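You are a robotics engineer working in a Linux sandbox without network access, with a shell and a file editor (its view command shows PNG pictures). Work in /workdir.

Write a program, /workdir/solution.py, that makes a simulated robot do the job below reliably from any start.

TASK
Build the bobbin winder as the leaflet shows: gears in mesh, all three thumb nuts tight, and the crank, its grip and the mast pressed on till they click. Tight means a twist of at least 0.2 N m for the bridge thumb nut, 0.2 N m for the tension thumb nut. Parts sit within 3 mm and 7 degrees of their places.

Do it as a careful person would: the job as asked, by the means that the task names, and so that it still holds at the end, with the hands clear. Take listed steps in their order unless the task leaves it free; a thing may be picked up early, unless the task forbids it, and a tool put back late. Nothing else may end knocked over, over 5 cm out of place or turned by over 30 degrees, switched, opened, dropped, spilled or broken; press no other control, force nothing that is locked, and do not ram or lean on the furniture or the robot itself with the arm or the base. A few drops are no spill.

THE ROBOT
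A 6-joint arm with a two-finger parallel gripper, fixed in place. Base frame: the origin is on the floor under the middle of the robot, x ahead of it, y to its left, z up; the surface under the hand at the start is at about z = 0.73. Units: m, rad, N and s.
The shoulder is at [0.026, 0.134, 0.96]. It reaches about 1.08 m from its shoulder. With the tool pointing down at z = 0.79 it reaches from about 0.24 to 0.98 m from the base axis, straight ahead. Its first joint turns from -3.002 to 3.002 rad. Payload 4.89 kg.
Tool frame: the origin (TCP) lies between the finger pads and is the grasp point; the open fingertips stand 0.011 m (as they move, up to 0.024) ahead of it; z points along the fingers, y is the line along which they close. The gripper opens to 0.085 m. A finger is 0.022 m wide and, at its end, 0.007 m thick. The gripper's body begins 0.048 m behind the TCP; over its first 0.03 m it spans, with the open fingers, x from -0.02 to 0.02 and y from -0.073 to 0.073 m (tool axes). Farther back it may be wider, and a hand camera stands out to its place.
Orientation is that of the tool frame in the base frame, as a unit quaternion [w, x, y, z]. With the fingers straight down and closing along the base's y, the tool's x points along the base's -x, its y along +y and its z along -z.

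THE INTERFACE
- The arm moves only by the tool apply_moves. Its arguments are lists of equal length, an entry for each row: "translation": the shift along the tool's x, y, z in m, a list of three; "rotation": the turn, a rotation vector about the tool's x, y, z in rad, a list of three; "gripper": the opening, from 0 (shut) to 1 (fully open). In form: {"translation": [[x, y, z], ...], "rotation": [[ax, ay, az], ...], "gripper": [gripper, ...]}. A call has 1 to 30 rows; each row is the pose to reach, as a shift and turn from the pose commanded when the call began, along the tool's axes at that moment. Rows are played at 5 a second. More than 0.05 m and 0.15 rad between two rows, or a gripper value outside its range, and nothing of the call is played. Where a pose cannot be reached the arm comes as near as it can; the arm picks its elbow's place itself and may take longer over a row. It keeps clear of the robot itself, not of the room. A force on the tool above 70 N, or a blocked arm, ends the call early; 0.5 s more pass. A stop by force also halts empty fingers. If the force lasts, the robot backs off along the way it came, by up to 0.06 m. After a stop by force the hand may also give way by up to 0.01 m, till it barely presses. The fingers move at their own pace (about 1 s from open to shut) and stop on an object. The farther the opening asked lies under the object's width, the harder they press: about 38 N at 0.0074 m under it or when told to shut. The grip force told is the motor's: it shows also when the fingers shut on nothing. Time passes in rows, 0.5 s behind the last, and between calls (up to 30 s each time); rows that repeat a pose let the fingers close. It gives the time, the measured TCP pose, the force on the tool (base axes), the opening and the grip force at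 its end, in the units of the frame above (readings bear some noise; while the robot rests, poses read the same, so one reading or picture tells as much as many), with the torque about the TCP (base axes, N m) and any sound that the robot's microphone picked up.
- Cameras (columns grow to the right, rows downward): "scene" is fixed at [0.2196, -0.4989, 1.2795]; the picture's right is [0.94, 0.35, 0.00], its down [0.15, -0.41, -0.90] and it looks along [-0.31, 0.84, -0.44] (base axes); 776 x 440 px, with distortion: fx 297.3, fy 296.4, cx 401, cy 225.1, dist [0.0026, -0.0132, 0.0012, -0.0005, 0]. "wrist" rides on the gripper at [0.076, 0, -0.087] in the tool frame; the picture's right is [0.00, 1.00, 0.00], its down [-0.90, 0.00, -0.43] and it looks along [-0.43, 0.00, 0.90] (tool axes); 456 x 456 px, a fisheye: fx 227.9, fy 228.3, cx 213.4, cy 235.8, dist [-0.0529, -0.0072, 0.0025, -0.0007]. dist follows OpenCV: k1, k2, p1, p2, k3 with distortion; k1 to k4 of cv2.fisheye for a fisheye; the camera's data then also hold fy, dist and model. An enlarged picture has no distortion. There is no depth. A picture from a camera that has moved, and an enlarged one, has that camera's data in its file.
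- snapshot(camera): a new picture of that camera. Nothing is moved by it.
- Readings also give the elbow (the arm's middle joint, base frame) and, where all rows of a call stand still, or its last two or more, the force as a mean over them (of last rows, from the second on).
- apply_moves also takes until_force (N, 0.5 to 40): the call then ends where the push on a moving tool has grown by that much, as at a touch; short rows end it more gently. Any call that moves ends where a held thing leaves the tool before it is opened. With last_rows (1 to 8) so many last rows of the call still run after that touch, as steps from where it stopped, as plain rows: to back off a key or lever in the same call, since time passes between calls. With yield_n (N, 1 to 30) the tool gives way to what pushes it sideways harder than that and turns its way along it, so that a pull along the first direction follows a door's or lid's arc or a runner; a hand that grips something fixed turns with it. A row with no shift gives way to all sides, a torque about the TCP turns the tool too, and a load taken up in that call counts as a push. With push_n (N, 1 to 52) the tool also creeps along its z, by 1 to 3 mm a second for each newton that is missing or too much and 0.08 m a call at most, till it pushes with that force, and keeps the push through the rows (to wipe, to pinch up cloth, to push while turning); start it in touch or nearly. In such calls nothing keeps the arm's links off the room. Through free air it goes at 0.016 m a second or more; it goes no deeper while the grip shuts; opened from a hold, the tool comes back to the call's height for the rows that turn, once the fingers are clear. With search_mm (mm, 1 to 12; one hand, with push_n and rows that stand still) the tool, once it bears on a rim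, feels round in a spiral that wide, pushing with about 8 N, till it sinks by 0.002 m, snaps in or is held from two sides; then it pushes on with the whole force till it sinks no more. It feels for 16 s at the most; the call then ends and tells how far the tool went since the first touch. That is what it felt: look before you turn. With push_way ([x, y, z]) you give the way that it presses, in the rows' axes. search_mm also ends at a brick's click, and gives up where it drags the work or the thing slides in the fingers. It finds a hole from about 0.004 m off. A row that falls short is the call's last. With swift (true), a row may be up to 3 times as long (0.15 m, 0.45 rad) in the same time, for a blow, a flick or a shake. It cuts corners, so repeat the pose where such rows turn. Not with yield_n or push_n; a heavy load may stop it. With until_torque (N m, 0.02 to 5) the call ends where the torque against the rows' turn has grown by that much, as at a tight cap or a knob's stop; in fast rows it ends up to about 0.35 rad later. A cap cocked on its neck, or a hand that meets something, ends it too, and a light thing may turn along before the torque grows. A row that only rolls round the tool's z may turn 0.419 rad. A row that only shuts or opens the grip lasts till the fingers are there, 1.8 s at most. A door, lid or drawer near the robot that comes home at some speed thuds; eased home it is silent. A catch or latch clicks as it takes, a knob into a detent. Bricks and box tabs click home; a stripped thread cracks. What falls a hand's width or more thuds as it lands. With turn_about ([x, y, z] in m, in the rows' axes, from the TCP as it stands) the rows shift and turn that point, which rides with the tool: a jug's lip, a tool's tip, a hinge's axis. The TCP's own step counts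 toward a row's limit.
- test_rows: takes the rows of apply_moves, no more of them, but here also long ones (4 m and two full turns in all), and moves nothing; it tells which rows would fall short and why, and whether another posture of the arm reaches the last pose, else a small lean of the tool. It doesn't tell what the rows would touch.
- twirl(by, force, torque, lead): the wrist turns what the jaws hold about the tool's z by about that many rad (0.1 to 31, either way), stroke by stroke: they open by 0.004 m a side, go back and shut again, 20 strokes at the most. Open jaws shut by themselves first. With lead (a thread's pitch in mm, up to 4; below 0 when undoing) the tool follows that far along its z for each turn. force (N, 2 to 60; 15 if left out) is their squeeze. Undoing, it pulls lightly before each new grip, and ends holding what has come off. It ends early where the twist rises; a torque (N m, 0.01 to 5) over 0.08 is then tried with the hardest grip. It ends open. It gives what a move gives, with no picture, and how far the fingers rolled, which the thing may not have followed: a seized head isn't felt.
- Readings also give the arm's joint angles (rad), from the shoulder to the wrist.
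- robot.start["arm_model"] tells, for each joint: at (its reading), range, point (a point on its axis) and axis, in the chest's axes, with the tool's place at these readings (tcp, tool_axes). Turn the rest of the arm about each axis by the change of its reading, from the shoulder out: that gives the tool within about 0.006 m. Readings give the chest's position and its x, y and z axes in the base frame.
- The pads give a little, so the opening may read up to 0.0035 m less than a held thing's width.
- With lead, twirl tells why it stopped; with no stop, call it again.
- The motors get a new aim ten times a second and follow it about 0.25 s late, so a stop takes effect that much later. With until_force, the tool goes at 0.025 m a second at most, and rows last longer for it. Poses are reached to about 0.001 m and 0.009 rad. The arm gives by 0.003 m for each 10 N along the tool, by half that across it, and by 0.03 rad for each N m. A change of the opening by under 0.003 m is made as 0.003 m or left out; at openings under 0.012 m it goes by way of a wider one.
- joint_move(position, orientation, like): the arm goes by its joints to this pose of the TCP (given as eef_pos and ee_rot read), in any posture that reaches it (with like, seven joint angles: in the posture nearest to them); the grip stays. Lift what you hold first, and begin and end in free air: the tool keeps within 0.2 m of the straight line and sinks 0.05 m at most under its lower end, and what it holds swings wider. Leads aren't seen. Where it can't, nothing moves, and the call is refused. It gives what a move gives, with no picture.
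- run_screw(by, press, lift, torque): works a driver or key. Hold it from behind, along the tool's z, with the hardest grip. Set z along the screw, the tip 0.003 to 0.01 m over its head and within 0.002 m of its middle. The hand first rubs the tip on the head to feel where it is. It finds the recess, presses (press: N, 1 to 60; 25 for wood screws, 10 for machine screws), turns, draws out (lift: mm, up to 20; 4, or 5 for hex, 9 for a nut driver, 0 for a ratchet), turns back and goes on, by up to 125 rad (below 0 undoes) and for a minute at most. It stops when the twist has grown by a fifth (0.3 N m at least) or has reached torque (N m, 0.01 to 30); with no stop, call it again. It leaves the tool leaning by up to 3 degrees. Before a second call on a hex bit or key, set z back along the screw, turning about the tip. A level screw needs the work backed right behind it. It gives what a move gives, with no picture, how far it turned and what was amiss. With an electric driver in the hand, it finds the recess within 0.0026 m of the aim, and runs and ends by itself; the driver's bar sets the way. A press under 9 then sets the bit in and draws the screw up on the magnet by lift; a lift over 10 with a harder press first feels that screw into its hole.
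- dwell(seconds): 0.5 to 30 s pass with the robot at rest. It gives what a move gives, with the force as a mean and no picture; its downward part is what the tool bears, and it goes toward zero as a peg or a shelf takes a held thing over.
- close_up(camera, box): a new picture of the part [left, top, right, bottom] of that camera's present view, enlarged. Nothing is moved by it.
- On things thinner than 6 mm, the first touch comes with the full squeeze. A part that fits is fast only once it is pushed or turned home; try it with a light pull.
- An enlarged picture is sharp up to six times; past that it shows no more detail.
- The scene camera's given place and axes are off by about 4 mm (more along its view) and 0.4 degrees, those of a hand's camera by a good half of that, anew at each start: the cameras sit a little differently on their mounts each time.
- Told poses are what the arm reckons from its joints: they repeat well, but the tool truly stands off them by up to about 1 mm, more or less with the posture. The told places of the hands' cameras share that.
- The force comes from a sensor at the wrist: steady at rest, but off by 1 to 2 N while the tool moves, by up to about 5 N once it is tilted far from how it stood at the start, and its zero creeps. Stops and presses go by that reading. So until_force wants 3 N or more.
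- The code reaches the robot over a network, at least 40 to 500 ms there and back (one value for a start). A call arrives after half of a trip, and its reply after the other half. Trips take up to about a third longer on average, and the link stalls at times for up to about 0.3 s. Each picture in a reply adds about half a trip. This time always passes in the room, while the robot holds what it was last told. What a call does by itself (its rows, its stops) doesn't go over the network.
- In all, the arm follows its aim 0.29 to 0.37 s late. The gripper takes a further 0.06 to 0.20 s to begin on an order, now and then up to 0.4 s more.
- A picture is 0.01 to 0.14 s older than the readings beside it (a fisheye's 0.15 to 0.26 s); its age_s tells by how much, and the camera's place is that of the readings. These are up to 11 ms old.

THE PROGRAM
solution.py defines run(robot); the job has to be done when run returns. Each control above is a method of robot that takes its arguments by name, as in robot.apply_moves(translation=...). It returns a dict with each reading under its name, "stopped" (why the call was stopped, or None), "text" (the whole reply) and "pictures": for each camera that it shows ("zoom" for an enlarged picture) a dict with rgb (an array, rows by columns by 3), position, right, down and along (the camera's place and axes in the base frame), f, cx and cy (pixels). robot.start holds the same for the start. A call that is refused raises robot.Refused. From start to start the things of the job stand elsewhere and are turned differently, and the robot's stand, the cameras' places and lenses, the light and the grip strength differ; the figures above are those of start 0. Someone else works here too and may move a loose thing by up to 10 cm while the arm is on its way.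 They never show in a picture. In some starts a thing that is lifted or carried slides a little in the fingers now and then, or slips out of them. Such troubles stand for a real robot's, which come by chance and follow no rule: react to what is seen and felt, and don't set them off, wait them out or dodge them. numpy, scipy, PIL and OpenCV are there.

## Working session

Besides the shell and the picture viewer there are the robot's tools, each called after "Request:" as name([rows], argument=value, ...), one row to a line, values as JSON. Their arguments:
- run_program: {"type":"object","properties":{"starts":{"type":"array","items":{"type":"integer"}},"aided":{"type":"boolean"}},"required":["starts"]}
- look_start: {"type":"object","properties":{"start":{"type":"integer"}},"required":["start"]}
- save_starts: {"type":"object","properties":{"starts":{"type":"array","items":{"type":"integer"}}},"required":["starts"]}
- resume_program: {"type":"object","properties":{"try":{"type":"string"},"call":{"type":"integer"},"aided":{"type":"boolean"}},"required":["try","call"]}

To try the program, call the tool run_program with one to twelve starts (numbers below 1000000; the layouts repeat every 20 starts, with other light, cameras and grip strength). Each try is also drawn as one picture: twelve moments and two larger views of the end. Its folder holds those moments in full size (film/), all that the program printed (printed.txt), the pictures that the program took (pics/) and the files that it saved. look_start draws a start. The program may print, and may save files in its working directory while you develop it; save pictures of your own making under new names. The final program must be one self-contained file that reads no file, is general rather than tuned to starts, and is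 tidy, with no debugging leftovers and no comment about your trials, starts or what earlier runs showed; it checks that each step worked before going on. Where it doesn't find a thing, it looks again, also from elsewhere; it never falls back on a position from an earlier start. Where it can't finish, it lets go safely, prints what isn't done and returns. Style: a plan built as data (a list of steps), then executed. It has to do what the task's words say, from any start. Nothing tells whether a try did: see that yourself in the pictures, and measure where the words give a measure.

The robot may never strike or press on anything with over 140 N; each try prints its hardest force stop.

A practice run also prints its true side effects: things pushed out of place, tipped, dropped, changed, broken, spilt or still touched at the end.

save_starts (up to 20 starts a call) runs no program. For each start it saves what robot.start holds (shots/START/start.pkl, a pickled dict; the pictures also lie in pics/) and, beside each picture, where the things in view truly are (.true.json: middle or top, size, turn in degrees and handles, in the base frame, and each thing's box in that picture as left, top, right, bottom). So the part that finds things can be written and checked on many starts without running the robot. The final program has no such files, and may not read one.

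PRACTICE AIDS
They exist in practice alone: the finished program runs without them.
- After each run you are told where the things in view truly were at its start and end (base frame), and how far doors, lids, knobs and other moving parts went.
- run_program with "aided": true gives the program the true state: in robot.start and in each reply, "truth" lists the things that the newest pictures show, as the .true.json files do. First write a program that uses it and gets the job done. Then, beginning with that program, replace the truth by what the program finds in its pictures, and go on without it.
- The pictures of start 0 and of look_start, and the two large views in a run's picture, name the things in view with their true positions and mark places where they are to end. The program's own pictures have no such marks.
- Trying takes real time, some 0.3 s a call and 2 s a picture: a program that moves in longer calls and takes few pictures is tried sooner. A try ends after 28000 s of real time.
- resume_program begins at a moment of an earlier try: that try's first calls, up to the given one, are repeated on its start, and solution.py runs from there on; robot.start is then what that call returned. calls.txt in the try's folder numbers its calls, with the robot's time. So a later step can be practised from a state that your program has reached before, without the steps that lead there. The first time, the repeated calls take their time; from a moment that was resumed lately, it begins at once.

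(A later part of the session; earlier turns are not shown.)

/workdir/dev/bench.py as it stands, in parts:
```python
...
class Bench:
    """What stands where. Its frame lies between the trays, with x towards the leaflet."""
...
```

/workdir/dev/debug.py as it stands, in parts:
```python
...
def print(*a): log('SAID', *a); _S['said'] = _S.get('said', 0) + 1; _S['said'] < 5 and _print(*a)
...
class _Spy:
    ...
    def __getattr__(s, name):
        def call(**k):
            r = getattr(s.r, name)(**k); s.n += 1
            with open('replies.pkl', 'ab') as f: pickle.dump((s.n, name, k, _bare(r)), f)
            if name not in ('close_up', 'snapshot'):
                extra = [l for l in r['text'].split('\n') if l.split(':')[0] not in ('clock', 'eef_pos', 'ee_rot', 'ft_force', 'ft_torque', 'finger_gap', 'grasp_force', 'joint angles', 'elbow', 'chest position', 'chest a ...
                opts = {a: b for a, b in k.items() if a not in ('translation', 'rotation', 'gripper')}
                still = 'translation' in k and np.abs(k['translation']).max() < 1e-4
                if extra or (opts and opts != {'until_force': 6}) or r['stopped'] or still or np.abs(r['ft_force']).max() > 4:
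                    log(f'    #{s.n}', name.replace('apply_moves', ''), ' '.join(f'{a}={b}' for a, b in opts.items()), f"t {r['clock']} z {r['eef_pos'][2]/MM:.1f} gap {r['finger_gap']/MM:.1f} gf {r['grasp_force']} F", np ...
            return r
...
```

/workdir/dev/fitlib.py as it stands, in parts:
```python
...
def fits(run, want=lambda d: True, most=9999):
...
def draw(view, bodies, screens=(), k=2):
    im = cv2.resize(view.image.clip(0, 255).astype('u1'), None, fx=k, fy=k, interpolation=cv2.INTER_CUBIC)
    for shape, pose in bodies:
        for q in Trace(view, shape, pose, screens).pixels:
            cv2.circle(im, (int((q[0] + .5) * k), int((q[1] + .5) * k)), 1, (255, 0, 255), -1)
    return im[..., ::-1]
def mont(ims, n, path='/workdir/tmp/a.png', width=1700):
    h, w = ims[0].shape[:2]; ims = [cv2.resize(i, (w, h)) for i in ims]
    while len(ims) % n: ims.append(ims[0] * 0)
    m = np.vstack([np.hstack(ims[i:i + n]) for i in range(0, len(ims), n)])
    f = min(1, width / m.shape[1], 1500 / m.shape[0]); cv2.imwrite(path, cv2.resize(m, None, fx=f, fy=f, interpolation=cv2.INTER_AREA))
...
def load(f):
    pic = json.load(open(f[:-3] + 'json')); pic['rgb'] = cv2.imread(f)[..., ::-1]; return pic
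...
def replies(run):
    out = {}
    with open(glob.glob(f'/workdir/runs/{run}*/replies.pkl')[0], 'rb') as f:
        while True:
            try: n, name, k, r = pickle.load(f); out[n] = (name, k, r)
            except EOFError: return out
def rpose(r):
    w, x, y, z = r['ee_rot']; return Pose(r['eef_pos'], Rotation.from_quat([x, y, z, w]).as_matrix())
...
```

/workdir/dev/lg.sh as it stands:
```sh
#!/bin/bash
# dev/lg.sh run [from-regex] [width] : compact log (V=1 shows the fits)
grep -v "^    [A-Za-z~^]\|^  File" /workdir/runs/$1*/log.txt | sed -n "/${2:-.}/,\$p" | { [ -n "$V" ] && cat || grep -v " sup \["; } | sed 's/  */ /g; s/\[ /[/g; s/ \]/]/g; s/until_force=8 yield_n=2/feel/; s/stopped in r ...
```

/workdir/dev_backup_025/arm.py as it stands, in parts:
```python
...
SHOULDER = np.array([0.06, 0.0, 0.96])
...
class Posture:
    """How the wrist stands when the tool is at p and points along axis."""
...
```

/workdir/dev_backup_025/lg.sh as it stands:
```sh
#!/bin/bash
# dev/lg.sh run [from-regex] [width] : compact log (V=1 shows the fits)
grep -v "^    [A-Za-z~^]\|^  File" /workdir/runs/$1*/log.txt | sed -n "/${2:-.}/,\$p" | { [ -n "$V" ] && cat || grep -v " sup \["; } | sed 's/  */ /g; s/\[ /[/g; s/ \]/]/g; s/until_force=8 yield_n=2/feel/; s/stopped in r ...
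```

Request:
run_program(starts=[60,61,62,63,64,65,66,67])

```text
start 60: the program ran to its end; ended at 1398 s after 434 calls; force stops 0; side effects: none; picture: runs/027_start60/film.png
truly, at the start (base frame, m): winder base middle [0.403, 0.361, 0.765], turned 82.0 degrees; large gear middle [0.733, 0.154, 0.762], turned -15.0 degrees; middle gear middle [0.571, 0.105, 0.748], turned -119.0 degrees; spindle gear middle [0.664, 0.103, 0.755], turned -45.0 degrees; bridge spacer middle [0.531, 0.23, 0.737], turned -24.0 degrees; bridge spacer middle [0.444, 0.146, 0.737], turned -52.0 degrees; gear bridge middle [0.564, 0.186, 0.748], turned 45.0 degrees; bare steel bobbin middle [0.203, 0.564, 0.743], turned -44.0 degrees; tension disc middle [0.153, 0.52, 0.747], turned -46.0 degrees; tension disc middle [0.203, 0.468, 0.747], turned -46.0 degrees; tension felt middle [0.102, 0.571, 0.747], turned -46.0 degrees; tension spring middle [0.082, 0.479, 0.744], turned 119.0 degrees; cone holder middle [0.159, 0.61, 0.753], turned -46.0 degrees; small thread cone middle [0.339, 0.746, 0.769], turned 59.0 degrees; bridge thumb nut middle [0.649, 0.017, 0.744], turned 13.0 degrees; bridge thumb nut middle [0.243, 0.514, 0.744], turned -94.0 degrees
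truly, at the end (base frame, m): winder base middle [0.403, 0.361, 0.765], turned 82.0 degrees; large gear middle [0.413, 0.432, 0.772], turned -9.0 degrees; middle gear middle [0.405, 0.378, 0.758], turned -118.0 degrees; spindle gear middle [0.401, 0.348, 0.765], turned -10.0 degrees; gear bridge middle [0.409, 0.402, 0.763], turned 82.0 degrees; bare steel bobbin middle [0.402, 0.349, 0.774], turned 6.0 degrees; tension disc middle [0.428, 0.256, 0.767], turned -85.0 degrees; tension disc middle [0.428, 0.256, 0.762], turned -84.0 degrees; tension felt middle [0.428, 0.256, 0.758], turned -107.0 degrees; tension spring middle [0.428, 0.256, 0.776], turned 65.0 degrees; cone holder middle [0.354, 0.254, 0.762], turned -99.0 degrees; small thread cone middle [0.355, 0.255, 0.789], turned 23.0 degrees; bridge thumb nut middle [0.396, 0.315, 0.773], turned -55.0 degrees; bridge thumb nut middle [0.421, 0.487, 0.773], turned -130.0 degrees; winder crank middle [0.416, 0.451, 0.8], turned 81.0 degrees; crank grip middle [0.419, 0.47, 0.813], turned 164.0 degrees
tension thumb nut: the fingers did not get hold of the brass thumb nut
The bobbin winder is built.

start 61: the program ran to its end; ended at 1272 s after 433 calls; force stops 0; side effects: none; picture: runs/027_start61/film.png
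truly, at the start (base frame, m): winder base middle [0.452, 0.395, 0.765], turned 59.0 degrees; large gear middle [0.755, 0.259, 0.762], turned 117.0 degrees; middle gear middle [0.657, 0.244, 0.748], turned -48.0 degrees; spindle gear middle [0.698, 0.207, 0.755], turned 19.0 degrees; bridge spacer middle [0.542, 0.168, 0.744], turned -115.0 degrees; bridge spacer middle [0.642, 0.169, 0.744], turned -48.0 degrees; gear bridge middle [0.604, 0.285, 0.748], turned 42.0 degrees; bare steel bobbin middle [0.223, 0.84, 0.736], turned -95.0 degrees; tension disc middle [0.196, 0.627, 0.747], turned -45.0 degrees; tension disc middle [0.247, 0.576, 0.747], turned -45.0 degrees; tension felt middle [0.145, 0.678, 0.747], turned -45.0 degrees; cone holder middle [0.202, 0.718, 0.753], turned -45.0 degrees; small thread cone middle [0.312, 0.755, 0.776], turned -141.0 degrees; bridge thumb nut middle [0.723, 0.145, 0.744], turned 59.0 degrees; bridge thumb nut middle [0.313, 0.642, 0.744], turned -170.0 degrees; winder crank middle [0.581, 0.134, 0.75], turned -174.0 degrees
truly, at the end (base frame, m): winder base middle [0.452, 0.395, 0.765], turned 59.0 degrees; large gear middle [0.489, 0.457, 0.772], turned 148.0 degrees; middle gear middle [0.461, 0.41, 0.758], turned -59.0 degrees; spindle gear middle [0.446, 0.384, 0.765], turned 29.0 degrees; gear bridge middle [0.473, 0.43, 0.763], turned 59.0 degrees; bare steel bobbin middle [0.446, 0.384, 0.774], turned -157.0 degrees; tension disc middle [0.436, 0.288, 0.762], turned -74.0 degrees; tension disc middle [0.436, 0.289, 0.767], turned -89.0 degrees; tension felt middle [0.435, 0.288, 0.758], turned -89.0 degrees; tension spring middle [0.435, 0.288, 0.776], turned 111.0 degrees; cone holder middle [0.368, 0.315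, 0.762], turned -86.0 degrees; small thread cone middle [0.368, 0.315, 0.789], turned -173.0 degrees; bridge thumb nut middle [0.428, 0.355, 0.773], turned 146.0 degrees; winder crank middle [0.499, 0.473, 0.8], turned 58.0 degrees; crank grip middle [0.509, 0.489, 0.813], turned -133.0 degrees; tension thumb nut middle [0.435, 0.288, 0.791], turned 128.0 degrees
The bobbin winder is built.

start 62: the program ran to its end; ended at 1330 s after 518 calls; force stops 0; side effects: none; picture: runs/027_start62/film.png
truly, at the start (base frame, m): winder base middle [0.436, 0.374, 0.765], turned 74.0 degrees; large gear middle [0.724, 0.219, 0.762], turned -43.0 degrees; middle gear middle [0.639, 0.117, 0.748], turned -112.0 degrees; spindle gear middle [0.695, 0.098, 0.755], turned -126.0 degrees; bridge spacer middle [0.571, 0.277, 0.737], turned -145.0 degrees; bridge spacer middle [0.53, 0.112, 0.744], turned 169.0 degrees; gear bridge middle [0.605, 0.215, 0.748], turned 47.0 degrees; bare steel bobbin middle [0.263, 0.557, 0.743], turned 87.0 degrees; tension disc middle [0.196, 0.556, 0.747], turned -45.0 degrees; tension disc middle [0.247, 0.506, 0.747], turned -45.0 degrees; tension felt middle [0.145, 0.607, 0.747], turned -45.0 degrees; tension spring middle [0.291, 0.631, 0.744], turned 35.0 degrees; cone holder middle [0.202, 0.647, 0.753], turned -45.0 degrees; small thread cone middle [0.431, 0.714, 0.769], turned 29.0 degrees; bridge thumb nut middle [0.814, 0.181, 0.744], turned 32.0 degrees; bridge thumb nut middle [0.188, 0.719, 0.74], turned 75.0 degrees
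truly, at the end (base frame, m): winder base middle [0.436, 0.375, 0.765], turned 74.0 degrees; large gear middle [0.456, 0.444, 0.772], turned -17.0 degrees; middle gear middle [0.441, 0.392, 0.758], turned -104.0 degrees; spindle gear middle [0.433, 0.363, 0.765], turned -107.0 degrees; gear bridge middle [0.447, 0.415, 0.763], turned 74.0 degrees; bare steel bobbin middle [0.433, 0.363, 0.774], turned 19.0 degrees; tension disc middle [0.448, 0.268, 0.767], turned -92.0 degrees; tension disc middle [0.448, 0.267, 0.762], turned -108.0 degrees; tension felt middle [0.447, 0.268, 0.758], turned -85.0 degrees; tension spring middle [0.448, 0.268, 0.776], turned -23.0 degrees; cone holder middle [0.375, 0.275, 0.762], turned -90.0 degrees; small thread cone middle [0.375, 0.276, 0.789], turned 5.0 degrees; bridge thumb nut middle [0.424, 0.33, 0.773], turned -19.0 degrees; bridge thumb nut middle [0.471, 0.498, 0.773], turned -35.0 degrees; winder crank middle [0.461, 0.462, 0.8], turned 73.0 degrees; crank grip middle [0.467, 0.481, 0.813], turned -19.0 degrees
The bobbin winder is built.

start 63: the program ran to its end; ended at 4472 s after 2073 calls; force stops 0; side effects: none; picture: runs/027_start63/film.png
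truly, at the start (base frame, m): winder base middle [0.376, 0.397, 0.765], turned 145.0 degrees; large gear middle [0.705, 0.238, 0.762], turned -63.0 degrees; middle gear middle [0.606, 0.215, 0.748], turned -42.0 degrees; spindle gear middle [0.654, 0.172, 0.755], turned -42.0 degrees; bridge spacer middle [0.558, 0.175, 0.744], turned -42.0 degrees; bridge spacer middle [0.6, 0.138, 0.744], turned -42.0 degrees; gear bridge middle [0.549, 0.25, 0.748], turned 48.0 degrees; bare steel bobbin middle [0.03, 0.594, 0.743], turned -115.0 degrees; tension disc middle [0.161, 0.592, 0.747], turned -45.0 degrees; tension disc middle [0.211, 0.541, 0.747], turned -45.0 degrees; tension felt middle [0.11, 0.643, 0.747], turned -45.0 degrees; tension spring middle [0.186, 0.786, 0.737], turned 91.0 degrees; cone holder middle [0.196, 0.651, 0.753], turned -94.0 degrees; small thread cone middle [0.325, 0.752, 0.769], turned -1.0 degrees; bridge thumb nut middle [0.602, 0.067, 0.744], turned 75.0 degrees; bridge thumb nut middle [0.113, 0.556, 0.744], turned 112.0 degrees
truly, at the end (base frame, m): winder base middle [0.375, 0.396, 0.765], turned 145.0 degrees; large gear middle [0.316, 0.437, 0.772], turned -37.0 degrees; middle gear middle [0.361, 0.406, 0.758], turned -13.0 degrees; spindle gear middle [0.385, 0.389, 0.765], turned 23.0 degrees; bridge spacer middle [0.27, 0.469, 0.753], turned 14.0 degrees; gear bridge middle [0.342, 0.42, 0.763], turned 145.0 degrees; bare steel bobbin middle [0.413, 0.425, 0.756], turned 143.0 degrees; tension disc middle [0.48, 0.373, 0.767], turned -80.0 degrees; tension spring middle [0.48, 0.372, 0.776], turned 85.0 degrees; cone holder middle [0.449, 0.306, 0.762], turned -138.0 degrees; small thread cone middle [0.45, 0.306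, 0.789], turned -34.0 degrees; bridge thumb nut middle [0.27, 0.469, 0.773], turned 25.0 degrees; bridge thumb nut middle [0.413, 0.37, 0.773], turned 91.0 degrees; winder crank middle [0.301, 0.449, 0.8], turned 143.0 degrees; crank grip middle [0.286, 0.46, 0.813], turned 48.0 degrees; tension thumb nut middle [0.48, 0.372, 0.791], turned -130.0 degrees
bridge: the part slipped out of the fingers
right thumb nut: the part slipped out of the fingers
bobbin: the bobbin is not down in its place
bobbin: the bobbin is not down in its place

start 64: the program ran to its end; ended at 1364 s after 503 calls; force stops 0; side effects: none; picture: runs/027_start64/film.png
truly, at the start (base frame, m): winder base middle [0.42, 0.494, 0.765], turned 31.0 degrees; large gear middle [0.781, 0.358, 0.762], turned 134.0 degrees; middle gear middle [0.67, 0.268, 0.748], turned -59.0 degrees; spindle gear middle [0.768, 0.248, 0.755], turned 75.0 degrees; bridge spacer middle [0.552, 0.324, 0.737], turned 143.0 degrees; bridge spacer middle [0.624, 0.384, 0.737], turned 32.0 degrees; gear bridge middle [0.659, 0.339, 0.748], turned 43.0 degrees; bare steel bobbin middle [0.221, 0.617, 0.743], turned -110.0 degrees; tension disc middle [0.231, 0.663, 0.747], turned -45.0 degrees; tension disc middle [0.282, 0.612, 0.747], turned -45.0 degrees; tension felt middle [0.18, 0.713, 0.747], turned -45.0 degrees; tension spring middle [0.195, 0.569, 0.744], turned -97.0 degrees; cone holder middle [0.237, 0.753, 0.753], turned -45.0 degrees; small thread cone middle [0.42, 0.802, 0.769], turned -61.0 degrees; bridge thumb nut middle [0.737, 0.184, 0.744], turned -47.0 degrees; bridge thumb nut middle [0.147, 0.58, 0.74], turned -168.0 degrees
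truly, at the end (base frame, m): winder base middle [0.416, 0.498, 0.765], turned 30.0 degrees; large gear middle [0.479, 0.534, 0.772], turned 120.0 degrees; middle gear middle [0.432, 0.507, 0.758], turned -70.0 degrees; spindle gear middle [0.406, 0.492, 0.765], turned 120.0 degrees; gear bridge middle [0.452, 0.519, 0.763], turned 30.0 degrees; bare steel bobbin middle [0.406, 0.492, 0.775], turned -109.0 degrees; tension disc middle [0.35, 0.414, 0.767], turned -83.0 degrees; tension disc middle [0.35, 0.413, 0.762], turned -51.0 degrees; tension felt middle [0.35, 0.414, 0.758], turned -62.0 degrees; cone holder middle [0.303, 0.47, 0.762], turned -62.0 degrees; small thread cone middle [0.304, 0.47, 0.789], turned -68.0 degrees; bridge thumb nut middle [0.376, 0.475, 0.773], turned -17.0 degrees; winder crank middle [0.495, 0.544, 0.8], turned 30.0 degrees; crank grip middle [0.512, 0.553, 0.813], turned 180.0 degrees; tension thumb nut middle [0.35, 0.413, 0.791], turned 84.0 degrees; thread mast middle [0.346, 0.515, 0.807], turned -61.0 degrees
The bobbin winder is built.

start 65: the program ran to its end; ended at 1514 s after 505 calls; force stops 0; side effects: none; picture: runs/027_start65/film.png
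truly, at the start (base frame, m): winder base middle [0.538, 0.358, 0.765], turned -129.0 degrees; large gear middle [0.825, 0.232, 0.762], turned -48.0 degrees; middle gear middle [0.753, 0.168, 0.748], turned 68.0 degrees; spindle gear middle [0.893, 0.175, 0.755], turned -171.0 degrees; bridge spacer middle [0.602, 0.226, 0.737], turned 27.0 degrees; bridge spacer middle [0.69, 0.164, 0.744], turned -81.0 degrees; gear bridge middle [0.694, 0.232, 0.748], turned 42.0 degrees; bare steel bobbin middle [0.327, 0.585, 0.743], turned -158.0 degrees; tension disc middle [0.267, 0.556, 0.747], turned -45.0 degrees; tension disc middle [0.317, 0.506, 0.747], turned -45.0 degrees; tension felt middle [0.216, 0.607, 0.747], turned -45.0 degrees; tension spring middle [0.34, 0.752, 0.744], turned 68.0 degrees; cone holder middle [0.272, 0.647, 0.753], turned -45.0 degrees; small thread cone middle [0.419, 0.73, 0.769], turned -112.0 degrees; bridge thumb nut middle [0.773, 0.098, 0.744], turned -51.0 degrees; bridge thumb nut middle [0.27, 0.458, 0.744], turned -45.0 degrees
truly, at the end (base frame, m): winder base middle [0.538, 0.358, 0.765], turned -129.0 degrees; large gear middle [0.492, 0.301, 0.772], turned -36.0 degrees; middle gear middle [0.526, 0.344, 0.758], turned 50.0 degrees; spindle gear middle [0.545, 0.367, 0.765], turned -161.0 degrees; gear bridge middle [0.512, 0.326, 0.763], turned -129.0 degrees; bare steel bobbin middle [0.546, 0.367, 0.774], turned 170.0 degrees; tension disc middle [0.569, 0.461, 0.767], turned -64.0 degrees; cone holder middle [0.632, 0.426, 0.762], turned -78.0 degrees; small thread cone middle [0.633, 0.426, 0.789], turned -136.0 degrees; bridge thumb nut middle [0.566, 0.394, 0.773], turned -52.0 degrees; bridge thumb nut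 middle [0.458, 0.258, 0.773], turned -96.0 degrees; winder crank middle [0.481, 0.286, 0.8], turned -126.0 degrees; crank grip middle [0.47, 0.27, 0.813], turned 144.0 degrees; tension thumb nut middle [0.569, 0.461, 0.791], turned 23.0 degrees; thread mast middle [0.609, 0.367, 0.807], turned -80.0 degrees; bobbin winder leaflet middle [0.772, 0.543, 0.863], turned -45.0 degrees
crank grip: the part slipped out of the fingers
The bobbin winder is built.

start 66: the program ran to its end; ended at 383 s after 148 calls; force stops 0; side effects: bw pinion is still touched; picture: runs/027_start66/film.png
truly, at the start (base frame, m): winder base middle [0.404, 0.399, 0.765], turned -151.0 degrees; large gear middle [0.707, 0.277, 0.762], turned -47.0 degrees; middle gear middle [0.629, 0.235, 0.748], turned -47.0 degrees; spindle gear middle [0.691, 0.196, 0.755], turned 143.0 degrees; bridge spacer middle [0.59, 0.21, 0.744], turned 46.0 degrees; bridge spacer middle [0.599, 0.166, 0.744], turned -3.0 degrees; gear bridge middle [0.575, 0.275, 0.748], turned 43.0 degrees; bare steel bobbin middle [0.264, 0.647, 0.743], turned -50.0 degrees; tension disc middle [0.161, 0.592, 0.747], turned -45.0 degrees; tension disc middle [0.211, 0.541, 0.747], turned -45.0 degrees; tension felt middle [0.11, 0.643, 0.747], turned -45.0 degrees; tension spring middle [0.156, 0.536, 0.744], turned 111.0 degrees; cone holder middle [0.166, 0.682, 0.753], turned -45.0 degrees; small thread cone middle [0.348, 0.733, 0.769], turned 85.0 degrees; bridge thumb nut middle [0.674, 0.13, 0.744], turned -170.0 degrees; bridge thumb nut middle [0.223, 0.617, 0.744], turned -139.0 degrees
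truly, at the end (base frame, m): winder base middle [0.404, 0.399, 0.765], turned -151.0 degrees; large gear middle [0.707, 0.277, 0.762], turned -47.0 degrees; middle gear middle [0.629, 0.235, 0.748], turned -47.0 degrees; spindle gear middle [0.434, 0.278, 0.844], turned 44.0 degrees; bridge spacer middle [0.59, 0.21, 0.744], turned 46.0 degrees; bridge spacer middle [0.599, 0.166, 0.744], turned -3.0 degrees; gear bridge middle [0.575, 0.275, 0.748], turned 43.0 degrees; bare steel bobbin middle [0.264, 0.647, 0.743], turned -50.0 degrees; tension disc middle [0.211, 0.541, 0.747], turned -45.0 degrees; tension felt middle [0.11, 0.643, 0.747], turned -45.0 degrees; cone holder middle [0.166, 0.682, 0.753], turned -45.0 degrees; small thread cone middle [0.348, 0.733, 0.769], turned 85.0 degrees; bridge thumb nut middle [0.674, 0.13, 0.744], turned -170.0 degrees; bridge thumb nut middle [0.223, 0.617, 0.744], turned -139.0 degrees; winder crank middle [0.541, 0.147, 0.75], turned -47.0 degrees; crank grip middle [0.774, 0.212, 0.747], turned -71.0 degrees
spindle gear: the part slipped out of the fingers
spindle gear: the fingers did not get hold of the spindle gear
spindle gear: the fingers did not get hold of the spindle gear
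spindle gear: the fingers did not get hold of the spindle gear

start 67: the program ran to its end; ended at 1325 s after 453 calls; force stops 0; side effects: none; picture: runs/027_start67/film.png
truly, at the start (base frame, m): winder base middle [0.457, 0.39, 0.765], turned 68.0 degrees; large gear middle [0.72, 0.253, 0.762], turned 52.0 degrees; middle gear middle [0.659, 0.199, 0.748], turned -44.0 degrees; spindle gear middle [0.751, 0.153, 0.755], turned -32.0 degrees; bridge spacer middle [0.609, 0.162, 0.744], turned -44.0 degrees; bridge spacer middle [0.649, 0.123, 0.744], turned -44.0 degrees; gear bridge middle [0.604, 0.237, 0.748], turned 46.0 degrees; bare steel bobbin middle [0.17, 0.525, 0.743], turned 25.0 degrees; tension disc middle [0.196, 0.556, 0.747], turned -45.0 degrees; tension disc middle [0.247, 0.506, 0.747], turned -45.0 degrees; tension felt middle [0.145, 0.607, 0.747], turned -45.0 degrees; tension spring middle [0.327, 0.597, 0.744], turned 27.0 degrees; cone holder middle [0.25, 0.675, 0.753], turned -3.0 degrees; small thread cone middle [0.409, 0.749, 0.769], turned -2.0 degrees; bridge thumb nut middle [0.695, 0.142, 0.744], turned 136.0 degrees; bridge thumb nut middle [0.26, 0.56, 0.744], turned 73.0 degrees
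truly, at the end (base frame, m): winder base middle [0.456, 0.39, 0.765], turned 68.0 degrees; large gear middle [0.483, 0.457, 0.772], turned 68.0 degrees; middle gear middle [0.463, 0.406, 0.758], turned -70.0 degrees; spindle gear middle [0.451, 0.379, 0.765], turned 3.0 degrees; gear bridge middle [0.471, 0.428, 0.763], turned 68.0 degrees; bare steel bobbin middle [0.451, 0.379, 0.774], turned 64.0 degrees; tension disc middle [0.456, 0.282, 0.767], turned -85.0 degrees; tension disc middle [0.456, 0.282, 0.762], turned -82.0 degrees; tension felt middle [0.457, 0.282, 0.758], turned -97.0 degrees; tension spring middle [0.456, 0.282, 0.776], turned 11.0 degrees; cone holder middle [0.385, 0.298, 0.762], turned -39.0 degrees; small thread cone middle [0.384, 0.298, 0.789], turned -36.0 degrees; bridge thumb nut middle [0.439, 0.347, 0.773], turned -180.0 degrees; winder crank middle [0.49, 0.475, 0.8], turned 68.0 degrees; crank grip middle [0.497, 0.493, 0.813], turned -2.0 degrees; tension thumb nut middle [0.456, 0.282, 0.791], turned 128.0 degrees
cone holder: the part slipped out of the fingers
The bobbin winder is built.
```

```bash
cd /workdir
dev/lg.sh 027_start66 "== spindle" 170 | head -42; tail -4 runs/027_start66/log.txt | cut -c1-200
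```

```text
== spindle gear #43 t=44.6 real 102
 grasp [691.58 195.74 737.] yaw 23.1 tilt 0.0 sc 0.75 cost 0.08 gap 24 pitch 0 roll 0.69 [0. 0. 35.46]
 measured True [691.54 195.66 736.99] yaw 23.1 tilt 0.0 sc 0.82
 #49 t 78.2 z 771.9 gap 13.4 gf 41.5 F [0.2 -0.5 1.] Tz 0.0 
 held [-0.26 -0.23 35.16] tilt 0.3 yaw -158.2 sc 0.68
 #52 t 82.4 z 812.5 gap 1.3 gf 0.2 F [1.2 -1.1 0.9] Tz -0.02 STOP: the held thing left the tool 
SAID spindle gear: the part slipped out of the fingers
== spindle gear #53 t=83.9 real 139
stock [19/19] brass thumb nut 0.57^24; crank grip 0.41^92; spindle gear 0.24^113
stock [19/19] brass thumb nut 0.57^24; crank grip 0.41^92; spindle gear 0.32^112
 grasp [532.67 315.31 745.72] yaw 45.2 tilt 112.8 sc 0.32 cost 7.38 gap 24 pitch 72 roll 1.36 [13.79 0. 26.95]
 measured True [532.68 315.38 746.31] yaw 45.6 tilt 112.4 sc 0.37
 #79 t 139.0 z 759.1 gap 19.8 gf 41.5 F [-0.3 1.3 3.5] Tz -0.15 
 #80 t 140.2 z 758.2 gap 24.0 gf 0.0 F [1.4 0.5 0.7] Tz -0.16 
SAID spindle gear: the fingers did not get hold of the spindle gear
== spindle gear #81 t=141.7 real 224
 grasp [534.6 311.76 746.26] yaw 31.0 tilt 107.3 sc 0.37 cost 8.05 gap 24 pitch 60 roll 1.19 [7.56 0. 28.21]
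 measured True [534.38 312.55 746.81] yaw 31.7 tilt 111.6 sc 0.39
 grasp [534.38 312.55 746.81] yaw 31.7 tilt 111.6 sc 0.39 cost 9.56 gap 24 pitch 84 roll -1.71 [-9.42 -0. 22.48]
 measured True [534.19 312.39 745.84] yaw 32.1 tilt 111.8 sc 0.45
 #88 until_force=6 t 204.5 z 764.6 gap 25.9 gf 20.0 F [0.9 0.7 0.1] Tz -0.08 STOP: touch 
 #89 t 205.6 z 765.3 gap 25.9 gf 19.5 F [1.1 0.8 0.] Tz -0.1 
SAID spindle gear: the fingers did not get hold of the spindle gear
== spindle gear #90 t=207.1 real 317
 grasp [528.93 322.72 745.75] yaw 32.6 tilt 112.3 sc 0.45 cost 10.27 gap 24 pitch 84 roll -1.75 [-14.42 0. 22.48]
 measured True [528.91 322.7 746.23] yaw 32.6 tilt 112.2 sc 0.57
 #96 t 242.8 z 760.5 gap 24.0 gf 35.7 F [0.4 0.3 4.6] Tz -0.07 
 #97 t 244.9 z 760.4 gap 25.0 gf 1.0 F [0.7 0.3 0.6] Tz -0.06 
SAID spindle gear: the fingers did not get hold of the spindle gear
== spindle gear #98 t=246.4 real 373
 grasp [542.37 369.81 745.74] yaw -177.7 tilt 112.5 sc 0.57 cost 13.40 gap 19 pitch 84 roll -0.27 [-9.42 0. 26.98]
 measured True [542.21 369.73 746.5] yaw -177.5 tilt 112.3 sc 0.48
 #103 until_force=6 t 281.4 z 763.8 gap 19.8 gf 2.3 F [-1.5 -0.2 5.1] Tz -0.14 
 #104 t 282.9 z 763.6 gap 19.8 gf 38.8 F [-0.9 -0.2 4.9] Tz -0.08 
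 #105 t 284.6 z 762.6 gap 19.8 gf 1.3 F [-0.9 0.8 3.6] Tz -0.1 
SAID spindle gear: the fingers did not get hold of the spindle gear
== spindle gear #106 t=286.1 real 428
 grasp [530.94 373.12 745.95] yaw -130.2 tilt 112.4 sc 0.48 cost 16.11 gap 24 pitch 108 roll 0.19 [-13.79 -0. 20.98]
 measured True [530.83 373.2 747.15] yaw 160.0 tilt 112.6 sc 0.44
 grasp [530.83 373.2 747.15] yaw 160.0 tilt 112.6 sc 0.44 cost 13.57 gap 24 pitch 72 roll -0.17 [-8.79 -0. 31.45]
 measured True [530.79 373.58 746.53] yaw 159.3 tilt 112.3 sc 0.48
 #113 until_force=6 t 345.2 z 761.8 gap 24.0 gf 1.1 F [-1.6 0. 4.9] Tz -0.15 
    #137   t 382.4 z 852.3 gap 14.4 gf 41.3 F [0.5 1.  0. ] Tz -0.04   out of reach, approached as far as the arm can: row 2 (row 2: the arm would meet the robot's body; short by 0.005 m and 0.14 rad)
SAID withdrawal: row 1 steps farther than a row can; nothing moved
SAID Not done: spindle gear, large gear, middle gear, left spacer, right spacer, bridge, left thumb nut, right thumb nut, crank, crank grip, felt, lower disc, upper disc, spring, tension thumb nut, co
end real 558
```

```bash
cd /workdir && dev/lg.sh 027_start63 "== bobbin" 170 | head -60; grep -c . runs/027_start63/log.txt; grep "SAID" runs/027_start63/log.txt | cut -c1-120; grep -l "leant" runs/027*/log.txt
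```

```text
== bobbin #413 t=1377.5 real 2080
 host [-14.32 0.46 0.5] yaw -52.8 tilt 0.0
 grasp [30.1 593.86 737.] yaw -4.1 tilt 0.0 sc 0.86 cost 2.36 gap 30 pitch 0 roll 2.53 [0. 0. 29.77]
 measured True [30.04 593.91 737.] yaw -4.1 tilt 0.0 sc 0.98
 #423 t 1408.5 z 767.6 gap 20.5 gf 40.9 F [1.8 -0.4 0.9] Tz 0.02 
 held [0.11 0.17 30.56] tilt 0.1 yaw 49.2 sc 0.83
 #426 t 1416.4 z 820.8 gap 7.7 gf 0.1 F [1.6 -0.3 0.6] Tz 0.03 STOP: the held thing left the tool 
 #427 t 1418.2 z 821.0 gap 30.4 gf 0.1 F [1.4 -0.1 0.7] Tz 0.04 
rough base [374.12 397.17 746.] yaw 145.5 tilt 0.0
SAID bobbin: the bobbin is not down in its place
== bobbin #440 t=1449.8 real 2142
 host [-13.82 0.48 0.5] yaw -37.5 tilt 0.0
stock [2/2] bobbin 0.28^96
stock [2/2] bobbin 0.23^94
stock [2/2] bobbin 0.30^88
stock [2/2] bobbin 0.23^91
stock [2/2] bobbin 0.23^91
stock [2/2] bobbin 0.23^91
stock [2/2] bobbin 0.23^91
stock [1/2] 
stock [1/2] 
rough base [374.46 397.09 746.] yaw 145.4 tilt 0.0
SAID bobbin: the bobbin is not down in its place
== bobbin #544 t=1597.2 real 2285
 host [-13.78 0.62 0.5] yaw -37.0 tilt 0.0
stock [2/2] bobbin 0.27^95
stock [2/2] bobbin 0.21^98
stock [2/2] bobbin 0.31^80
 grasp [409.45 421.29 755.27] yaw -33.5 tilt 85.7 sc 0.31 cost 4.70 gap 30 pitch 48 roll 0.17 [4.46 0. 26.28]
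 measured True [416.66 430.4 759.] yaw -34.8 tilt 87.7 sc 0.44
 grasp [416.66 430.4 759.] yaw -34.8 tilt 87.7 sc 0.44 cost 5.53 gap 30 pitch 72 roll 0.32 [-5.71 0. 22.62]
 measured True [410.03 421.2 755.28] yaw -37.1 tilt 89.7 sc 0.61
 grasp [410.03 421.2 755.28] yaw -37.1 tilt 89.7 sc 0.61 cost 5.05 gap 30 pitch 48 roll 0.16 [4.46 -0. 26.28]
 measured True [417.01 430.13 758.1] yaw -34.1 tilt 87.7 sc 0.51
 grasp [417.22 429.97 755.18] yaw -34.8 tilt 87.5 sc 0.51 cost 5.81 gap 30 pitch 72 roll 0.32 [-5.71 0. 22.62]
 measured True [409.88 421.07 755.35] yaw -37.5 tilt 90.2 sc 0.59
 grasp [409.88 421.07 755.35] yaw -37.5 tilt 90.2 sc 0.59 cost 5.07 gap 30 pitch 48 roll 0.16 [4.46 -0. 26.28]
 measured True [416.72 429.78 758.] yaw -33.7 tilt 85.4 sc 0.53
 grasp [416.72 429.78 758.] yaw -33.7 tilt 85.4 sc 0.53 cost 5.49 gap 30 pitch 60 roll 0.34 [-5.2 0. 25.27]
 measured True [409.89 420.91 755.66] yaw -37.1 tilt 90.7 sc 0.54
stock [2/2] bobbin 0.19^99
stock [2/2] bobbin 0.24^88
stock [2/2] bobbin 0.24^88
stock [2/2] bobbin 0.24^88
stock [2/2] bobbin 0.25^91
stock [2/2] bobbin 0.25^91
stock [2/2] bobbin 0.25^91
stock [2/2] bobbin 0.25^91
stock [1/2] 
rough base [374.4 397.02 746.] yaw 145.4 tilt 0.0
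SAID bobbin: the bobbin is not down in its place
== bobbin #694 t=1843.3 real 2551
 host [-13.73 0.53 0.5] yaw -14.6 tilt 0.0
stock [2/2] bobbin 0.29^96
stock [2/2] bobbin 0.29^96
stock [2/2] bobbin 0.29^96
stock [2/2] bobbin 0.29^96
stock [2/2] bobbin 0.29^96
stock [2/2] bobbin 0.29^96
stock [2/2] bobbin 0.29^96
1295
SAID bridge: the part slipped out of the fingers
SAID right thumb nut: the part slipped out of the fingers
SAID bobbin: the bobbin is not down in its place
SAID bobbin: the bobbin is not down in its place
SAID bobbin: the bobbin is not down in its place
SAID bobbin: the bobbin is not down in its place
SAID bobbin: the fingers did not get hold of the bobbin
SAID bobbin: the bobbin is not down in its place
SAID bobbin: the bobbin is not down in its place
SAID bobbin: the fingers did not get hold of the bobbin
SAID Not done: bobbin, thread mast
```

```bash
cd /workdir && grep -v " sup \[" runs/027_start66/log.txt | sed -n '/#113/,$p' | sed 's/  */ /g; s/gf .* F/F/' | cut -c1-220 | tail -n +2 | head -30; echo; grep -v " sup \[" runs/027_start63/log.txt | grep -B4 "SAID bobbin: the fingers" | sed 's/  */ /g' | cut -c1-160
cat > tmp/t9.py <<'E'
exec(open('/workdir/dev/fitlib.py').read())
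w = lambda who, name: lambda d: d['who'] == who and str(d['shape']) == name and (who != 'measure' or d['slack'][3] > 0.05)
ims = []
d = fits('027_start66', w('measure', 'SPINDLE_GEAR'), 2)[1]; ims += [draw(v, [(d['shape'], d['out'])], d['screens']) for v in d['views']]
d = fits('027_start63', w('measure', 'BOBBIN'), 2)[1]; ims += [draw(v, [(d['shape'], d['out'])], d['screens']) for v in d['views']]
mont(ims, 4, width=1400)
E
python3 tmp/t9.py
```

```text
 #114 t 346.7 z 762.3 gap 14.4 F [-1.4 -0.3 7. ] Tz -0.15 
 held [-8.39 -0.7 32.41] tilt 71.8 yaw 108.9 sc 0.36
 set down
 #117 t 354.9 z 791.6 gap 14.4 F [-0.4 1.3 0.6] Tz -0.16 out of reach, approached as far as the arm can: row 12 (row 12: the arm would meet the robot's body; short by 0.011 m and 0.157 rad)
SAID spindle gear: row 1 steps farther than a row can; nothing moved
 set down
 #119 t 358.3 z 821.7 gap 14.4 F [-0.4 0.6 -0.2] Tz -0.11 out of reach, approached as far as the arm can: row 3 (row 3: the arm would meet the robot's body; short by 0.012 m and 0.157 rad)
SAID spindle gear: row 1 steps farther than a row can; nothing moved
 set down
 #121 t 361.6 z 843.7 gap 14.4 F [-1.5 0.8 1.3] Tz -0.25 out of reach, approached as far as the arm can: row 3 (row 3: the arm would meet the robot's body; short by 0.004 m and 0.035 rad)
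SAID spindle gear: row 1 steps farther than a row can; nothing moved
 #122 t 362.8 z 852.3 gap 14.4 F [ 0.1 1.1 -0.1] Tz -0.09 out of reach, approached as far as the arm can: row 2 (row 2: the arm would meet the robot's body; short by 0.013 m and 0.0 rad)
 set down
 #123 t 364.4 z 852.3 gap 14.4 F [0.2 1.2 0. ] Tz -0.09 out of reach, approached as far as the arm can: row 2 (row 2: the arm would meet the robot's body; short by 0.005 m and 0.14 rad)
SAID withdrawal: row 1 steps farther than a row can; nothing moved
 #124 t 365.4 z 852.3 gap 14.4 F [0. 1. 0.1] Tz -0.1 out of reach, approached as far as the arm can: row 1 (row 1: the arm would meet the robot's body; short by 0.008 m and 0.0 rad)
 set down
 #125 t 367.0 z 852.3 gap 14.4 F [ 0.1 1. -0.1] Tz -0.09 out of reach, approached as far as the arm can: row 2 (row 2: the arm would meet the robot's body; short by 0.005 m and 0.14 rad)
SAID withdrawal: row 1 steps farther than a row can; nothing moved
 #126 t 368.0 z 852.3 gap 14.4 F [0.5 0.9 0.1] Tz -0.04 out of reach, approached as far as the arm can: row 1 (row 1: the arm would meet the robot's body; short by 0.008 m and 0.0 rad)
 set down
 #127 t 369.6 z 852.3 gap 14.4 F [0.2 1. 0. ] Tz -0.08 out of reach, approached as far as the arm can: row 2 (row 2: the arm would meet the robot's body; short by 0.005 m and 0.14 rad)
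SAID withdrawal: row 1 steps farther than a row can; nothing moved
 #128 t 370.5 z 852.3 gap 14.4 F [ 0.1 1. -0.3] Tz -0.09 out of reach, approached as far as the arm can: row 1 (row 1: the arm would meet the robot's body; short by 0.008 m and 0.0 rad)
 set down
 #129 t 372.1 z 852.3 gap 14.4 F [0.3 1.2 0. ] Tz -0.08 out of reach, approached as far as the arm can: row 2 (row 2: the arm would meet the robot's body; short by 0.005 m and 0.14 rad)
SAID withdrawal: row 1 steps farther than a row can; nothing moved
 #130 t 373.1 z 852.3 gap 14.4 F [ 0.1 0.8 -0.2] Tz -0.07 out of reach, approached as far as the arm can: row 1 (row 1: the arm would meet the robot's body; short by 0.008 m and 0.0 rad)
 set down
 #131 t 374.7 z 852.3 gap 14.4 F [ 0. 1.1 -0.1] Tz -0.11 out of reach, approached as far as the arm can: row 2 (row 2: the arm would meet the robot's body; short by 0.005 m and 0.14 rad)

 grasp [265.82 465.16 766. ] yaw -4.4 tilt 0.0 sc 0.26 cost 7.13 gap 30 pitch 36 roll -0.44 [-1.47 0. 30.12]
 measured True [265.84 465.23 766. ] yaw -4.4 tilt 0.0 sc 0.29
 #1237 t 2800.7 z 788.7 gap 23.6 gf 40.8 F [-1.8 2.8 -0.4] Tz 0.23 
 #1238 t 2803.0 z 788.7 gap 30.1 gf 0.1 F [ 1.3 -0.7 -0.3] Tz 0.12 
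SAID bobbin: the fingers did not get hold of the bobbin
--
 grasp [257.99 458.71 775.38] yaw -35.3 tilt 90.1 sc 0.12 cost 20.40 gap 26 pitch 108 roll -0.15 [ 5.71 -0. 24.92]
 measured True [257.72 459.14 779.01] yaw -35.4 tilt 89.8 sc 0.24
 #2070 t 4466.1 z 796.8 gap 8.4 gf 1.1 F [-0.2 -0.2 -1.4] Tz 0.06 
 #2071 t 4468.0 z 796.8 gap 25.1 gf 0.1 F [ 2.1 -0.4 0.4] Tz 0.01 
SAID bobbin: the fingers did not get hold of the bobbin
```

View /workdir/tmp/a.png

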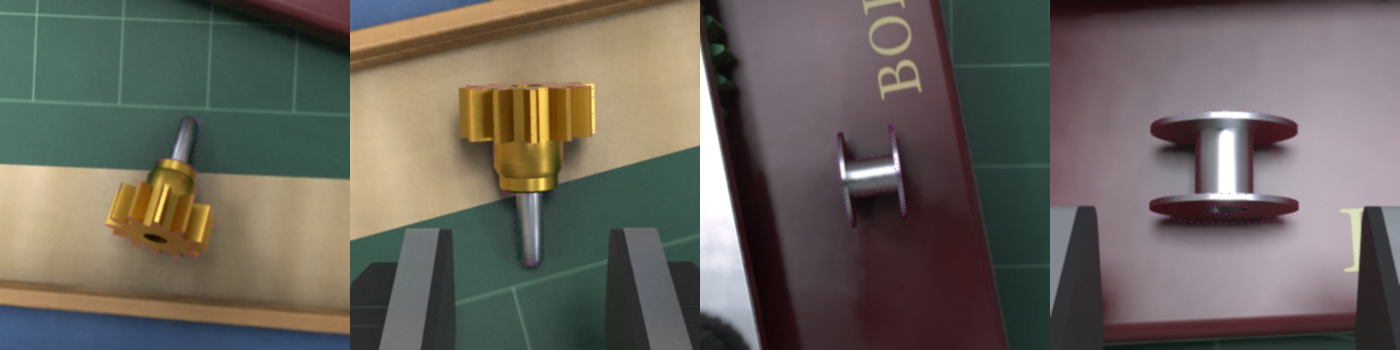

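```bash
cd /workdir && cat > tmp/t9.py <<'E'
exec(open('/workdir/dev/fitlib.py').read())
R = replies('027_start66')
for n in (116, 117, 119, 121, 123):
    name, k, r = R[n]
    t = rpose(r); P = Posture(t.p, t.axis)
    print(n, t.p, t.axis, 'wrist', P.wrist, P.knuckle, P.forearm, 'rad %.3f' % P.radius, 'elbow', r.get('elbow'), r.get('joint angles'))
# smallest radius ever reached without complaint
best = []
for d in glob.glob('/workdir/runs/02[3-7]_start*'):
    try: R = replies(d.split('/')[-1])
    except Exception: continue
    for n, (name, k, r) in R.items():
        if name == 'apply_moves':
            t = rpose(r); P = Posture(t.p, t.axis)
            best.append((round(np.linalg.norm(P.forearm - SHOULDER), 3), round(P.radius, 3), r['joint angles'][3], 'out of reach' in r['text'], d[-11:], n))
ok = sorted(b for b in best if not b[3]); print(ok[:6]); print(sorted(b for b in best if b[3] and b[4] != '027_start66')[:8])
print(sorted(b[1] for b in ok)[:10])
p = pickle.load(open(glob.glob('/workdir/shots/*/start.pkl')[0], 'rb')); print([(j['range'], np.round(j['point'], 3).tolist()) for j in p['arm_model']['joints']] if 'joints' in p['arm_model'] else p['arm_model'])
E
python3 tmp/t9.py | cut -c1-700
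```

```text
116 [0.51 0.35 0.78] [ 0.48  0.59 -0.65] wrist [0.39 0.21 0.93] [0.32 0.2  0.87] [0.35 0.06 0.87] rad 0.394 elbow [0.354, 0.072, 1.2579] [0.218, 0.792, 0.0, 2.363, 3.897, 1.075, 0.166]
117 [0.44 0.27 0.79] [ 0.44  0.78 -0.45] wrist [0.33 0.08 0.9 ] [0.25 0.1  0.85] [ 0.22 -0.03  0.85] rad 0.286 elbow [0.4079, -0.0658, 1.1951] [-0.206, 0.984, 0.0, 2.655, 4.173, 0.555, 0.791]
119 [0.44 0.26 0.82] [ 0.43  0.79 -0.44] wrist [0.33 0.07 0.93] [0.25 0.09 0.88] [ 0.21 -0.04  0.88] rad 0.281 elbow [0.375, -0.0711, 1.2372] [-0.243, 0.862, 0.0, 2.71, 4.06, 0.517, 0.838]
121 [0.43 0.25 0.84] [ 0.42  0.81 -0.41] wrist [0.33 0.05 0.94] [0.24 0.08 0.91] [ 0.2  -0.04  0.91] rad 0.272 elbow [0.3369, -0.083, 1.2721] [-0.314, 0.747, 0.0, 2.777, 3.871, 0.449, 0.901]
123 [0.43 0.25 0.85] [ 0.42  0.81 -0.41] wrist [0.33 0.05 0.95] [0.24 0.08 0.92] [ 0.2  -0.04  0.92] rad 0.272 elbow [0.3201, -0.0768, 1.2871] [-0.314, 0.691, 0.0, 2.784, 3.822, 0.449, 0.901]
[(np.float64(0.167), np.float64(0.281), 2.74, False, '027_start66', 120), (np.float64(0.185), np.float64(0.287), 2.691, False, '027_start66', 118), (np.float64(0.198), np.float64(0.307), 2.66, False, '027_start63', 1245), (np.float64(0.207), np.float64(0.317), 2.637, False, '/026_start9', 330), (np.float64(0.22), np.float64(0.337), 2.604, False, '023_start32', 95), (np.float64(0.226), np.float64(0.339), 2.588, False, '027_start63', 1835)]
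[]
[np.float64(0.281), np.float64(0.287), np.float64(0.307), np.float64(0.309), np.float64(0.317), np.float64(0.329), np.float64(0.329), np.float64(0.329), np.float64(0.335), np.float64(0.336)]
{'at': [-0.09268, 0.2248, 0.0, 1.69786, 1.923, 1.57045, -0.0918], 'range': [[-2.96706, 2.96706], [-1.65806, 1.95477], [0.0, 0.0], [0.03491, 2.86234], [-1.15192, 4.76475], [-2.96706, 2.96706], [-3.05433, 3.05433]], 'point': [[0.06, 0.0, 0.0], [0.0728, 0.1374, 0.0], [0.0728, 0.1374, 0.0], [0.155, -0.0018, 0.4143], [0.5214, -0.0359, 0.2792], [0.5332, 0.0906, 0.2792], [0.6328, 0.0813, 0.1792]], 'axis': [[0.0, 0.0, 1.0], [0.0926, 0.9957, 0.0], [0.0, 0.0, 0.0], [0.0926, 0.9957, 0.0], [-0.0926, -0.9957, 0.0], [-0.9957, 0.0926, -0.0004], [0.0004, 0.0003, -1.0]], 'slides': [False, False, False, False, False, False, False], 'tcp': [0.6328, 0.0814, 0.0372], 'tool_axes': [[-1.0, 0.0009, -0.0004], [0.000
```

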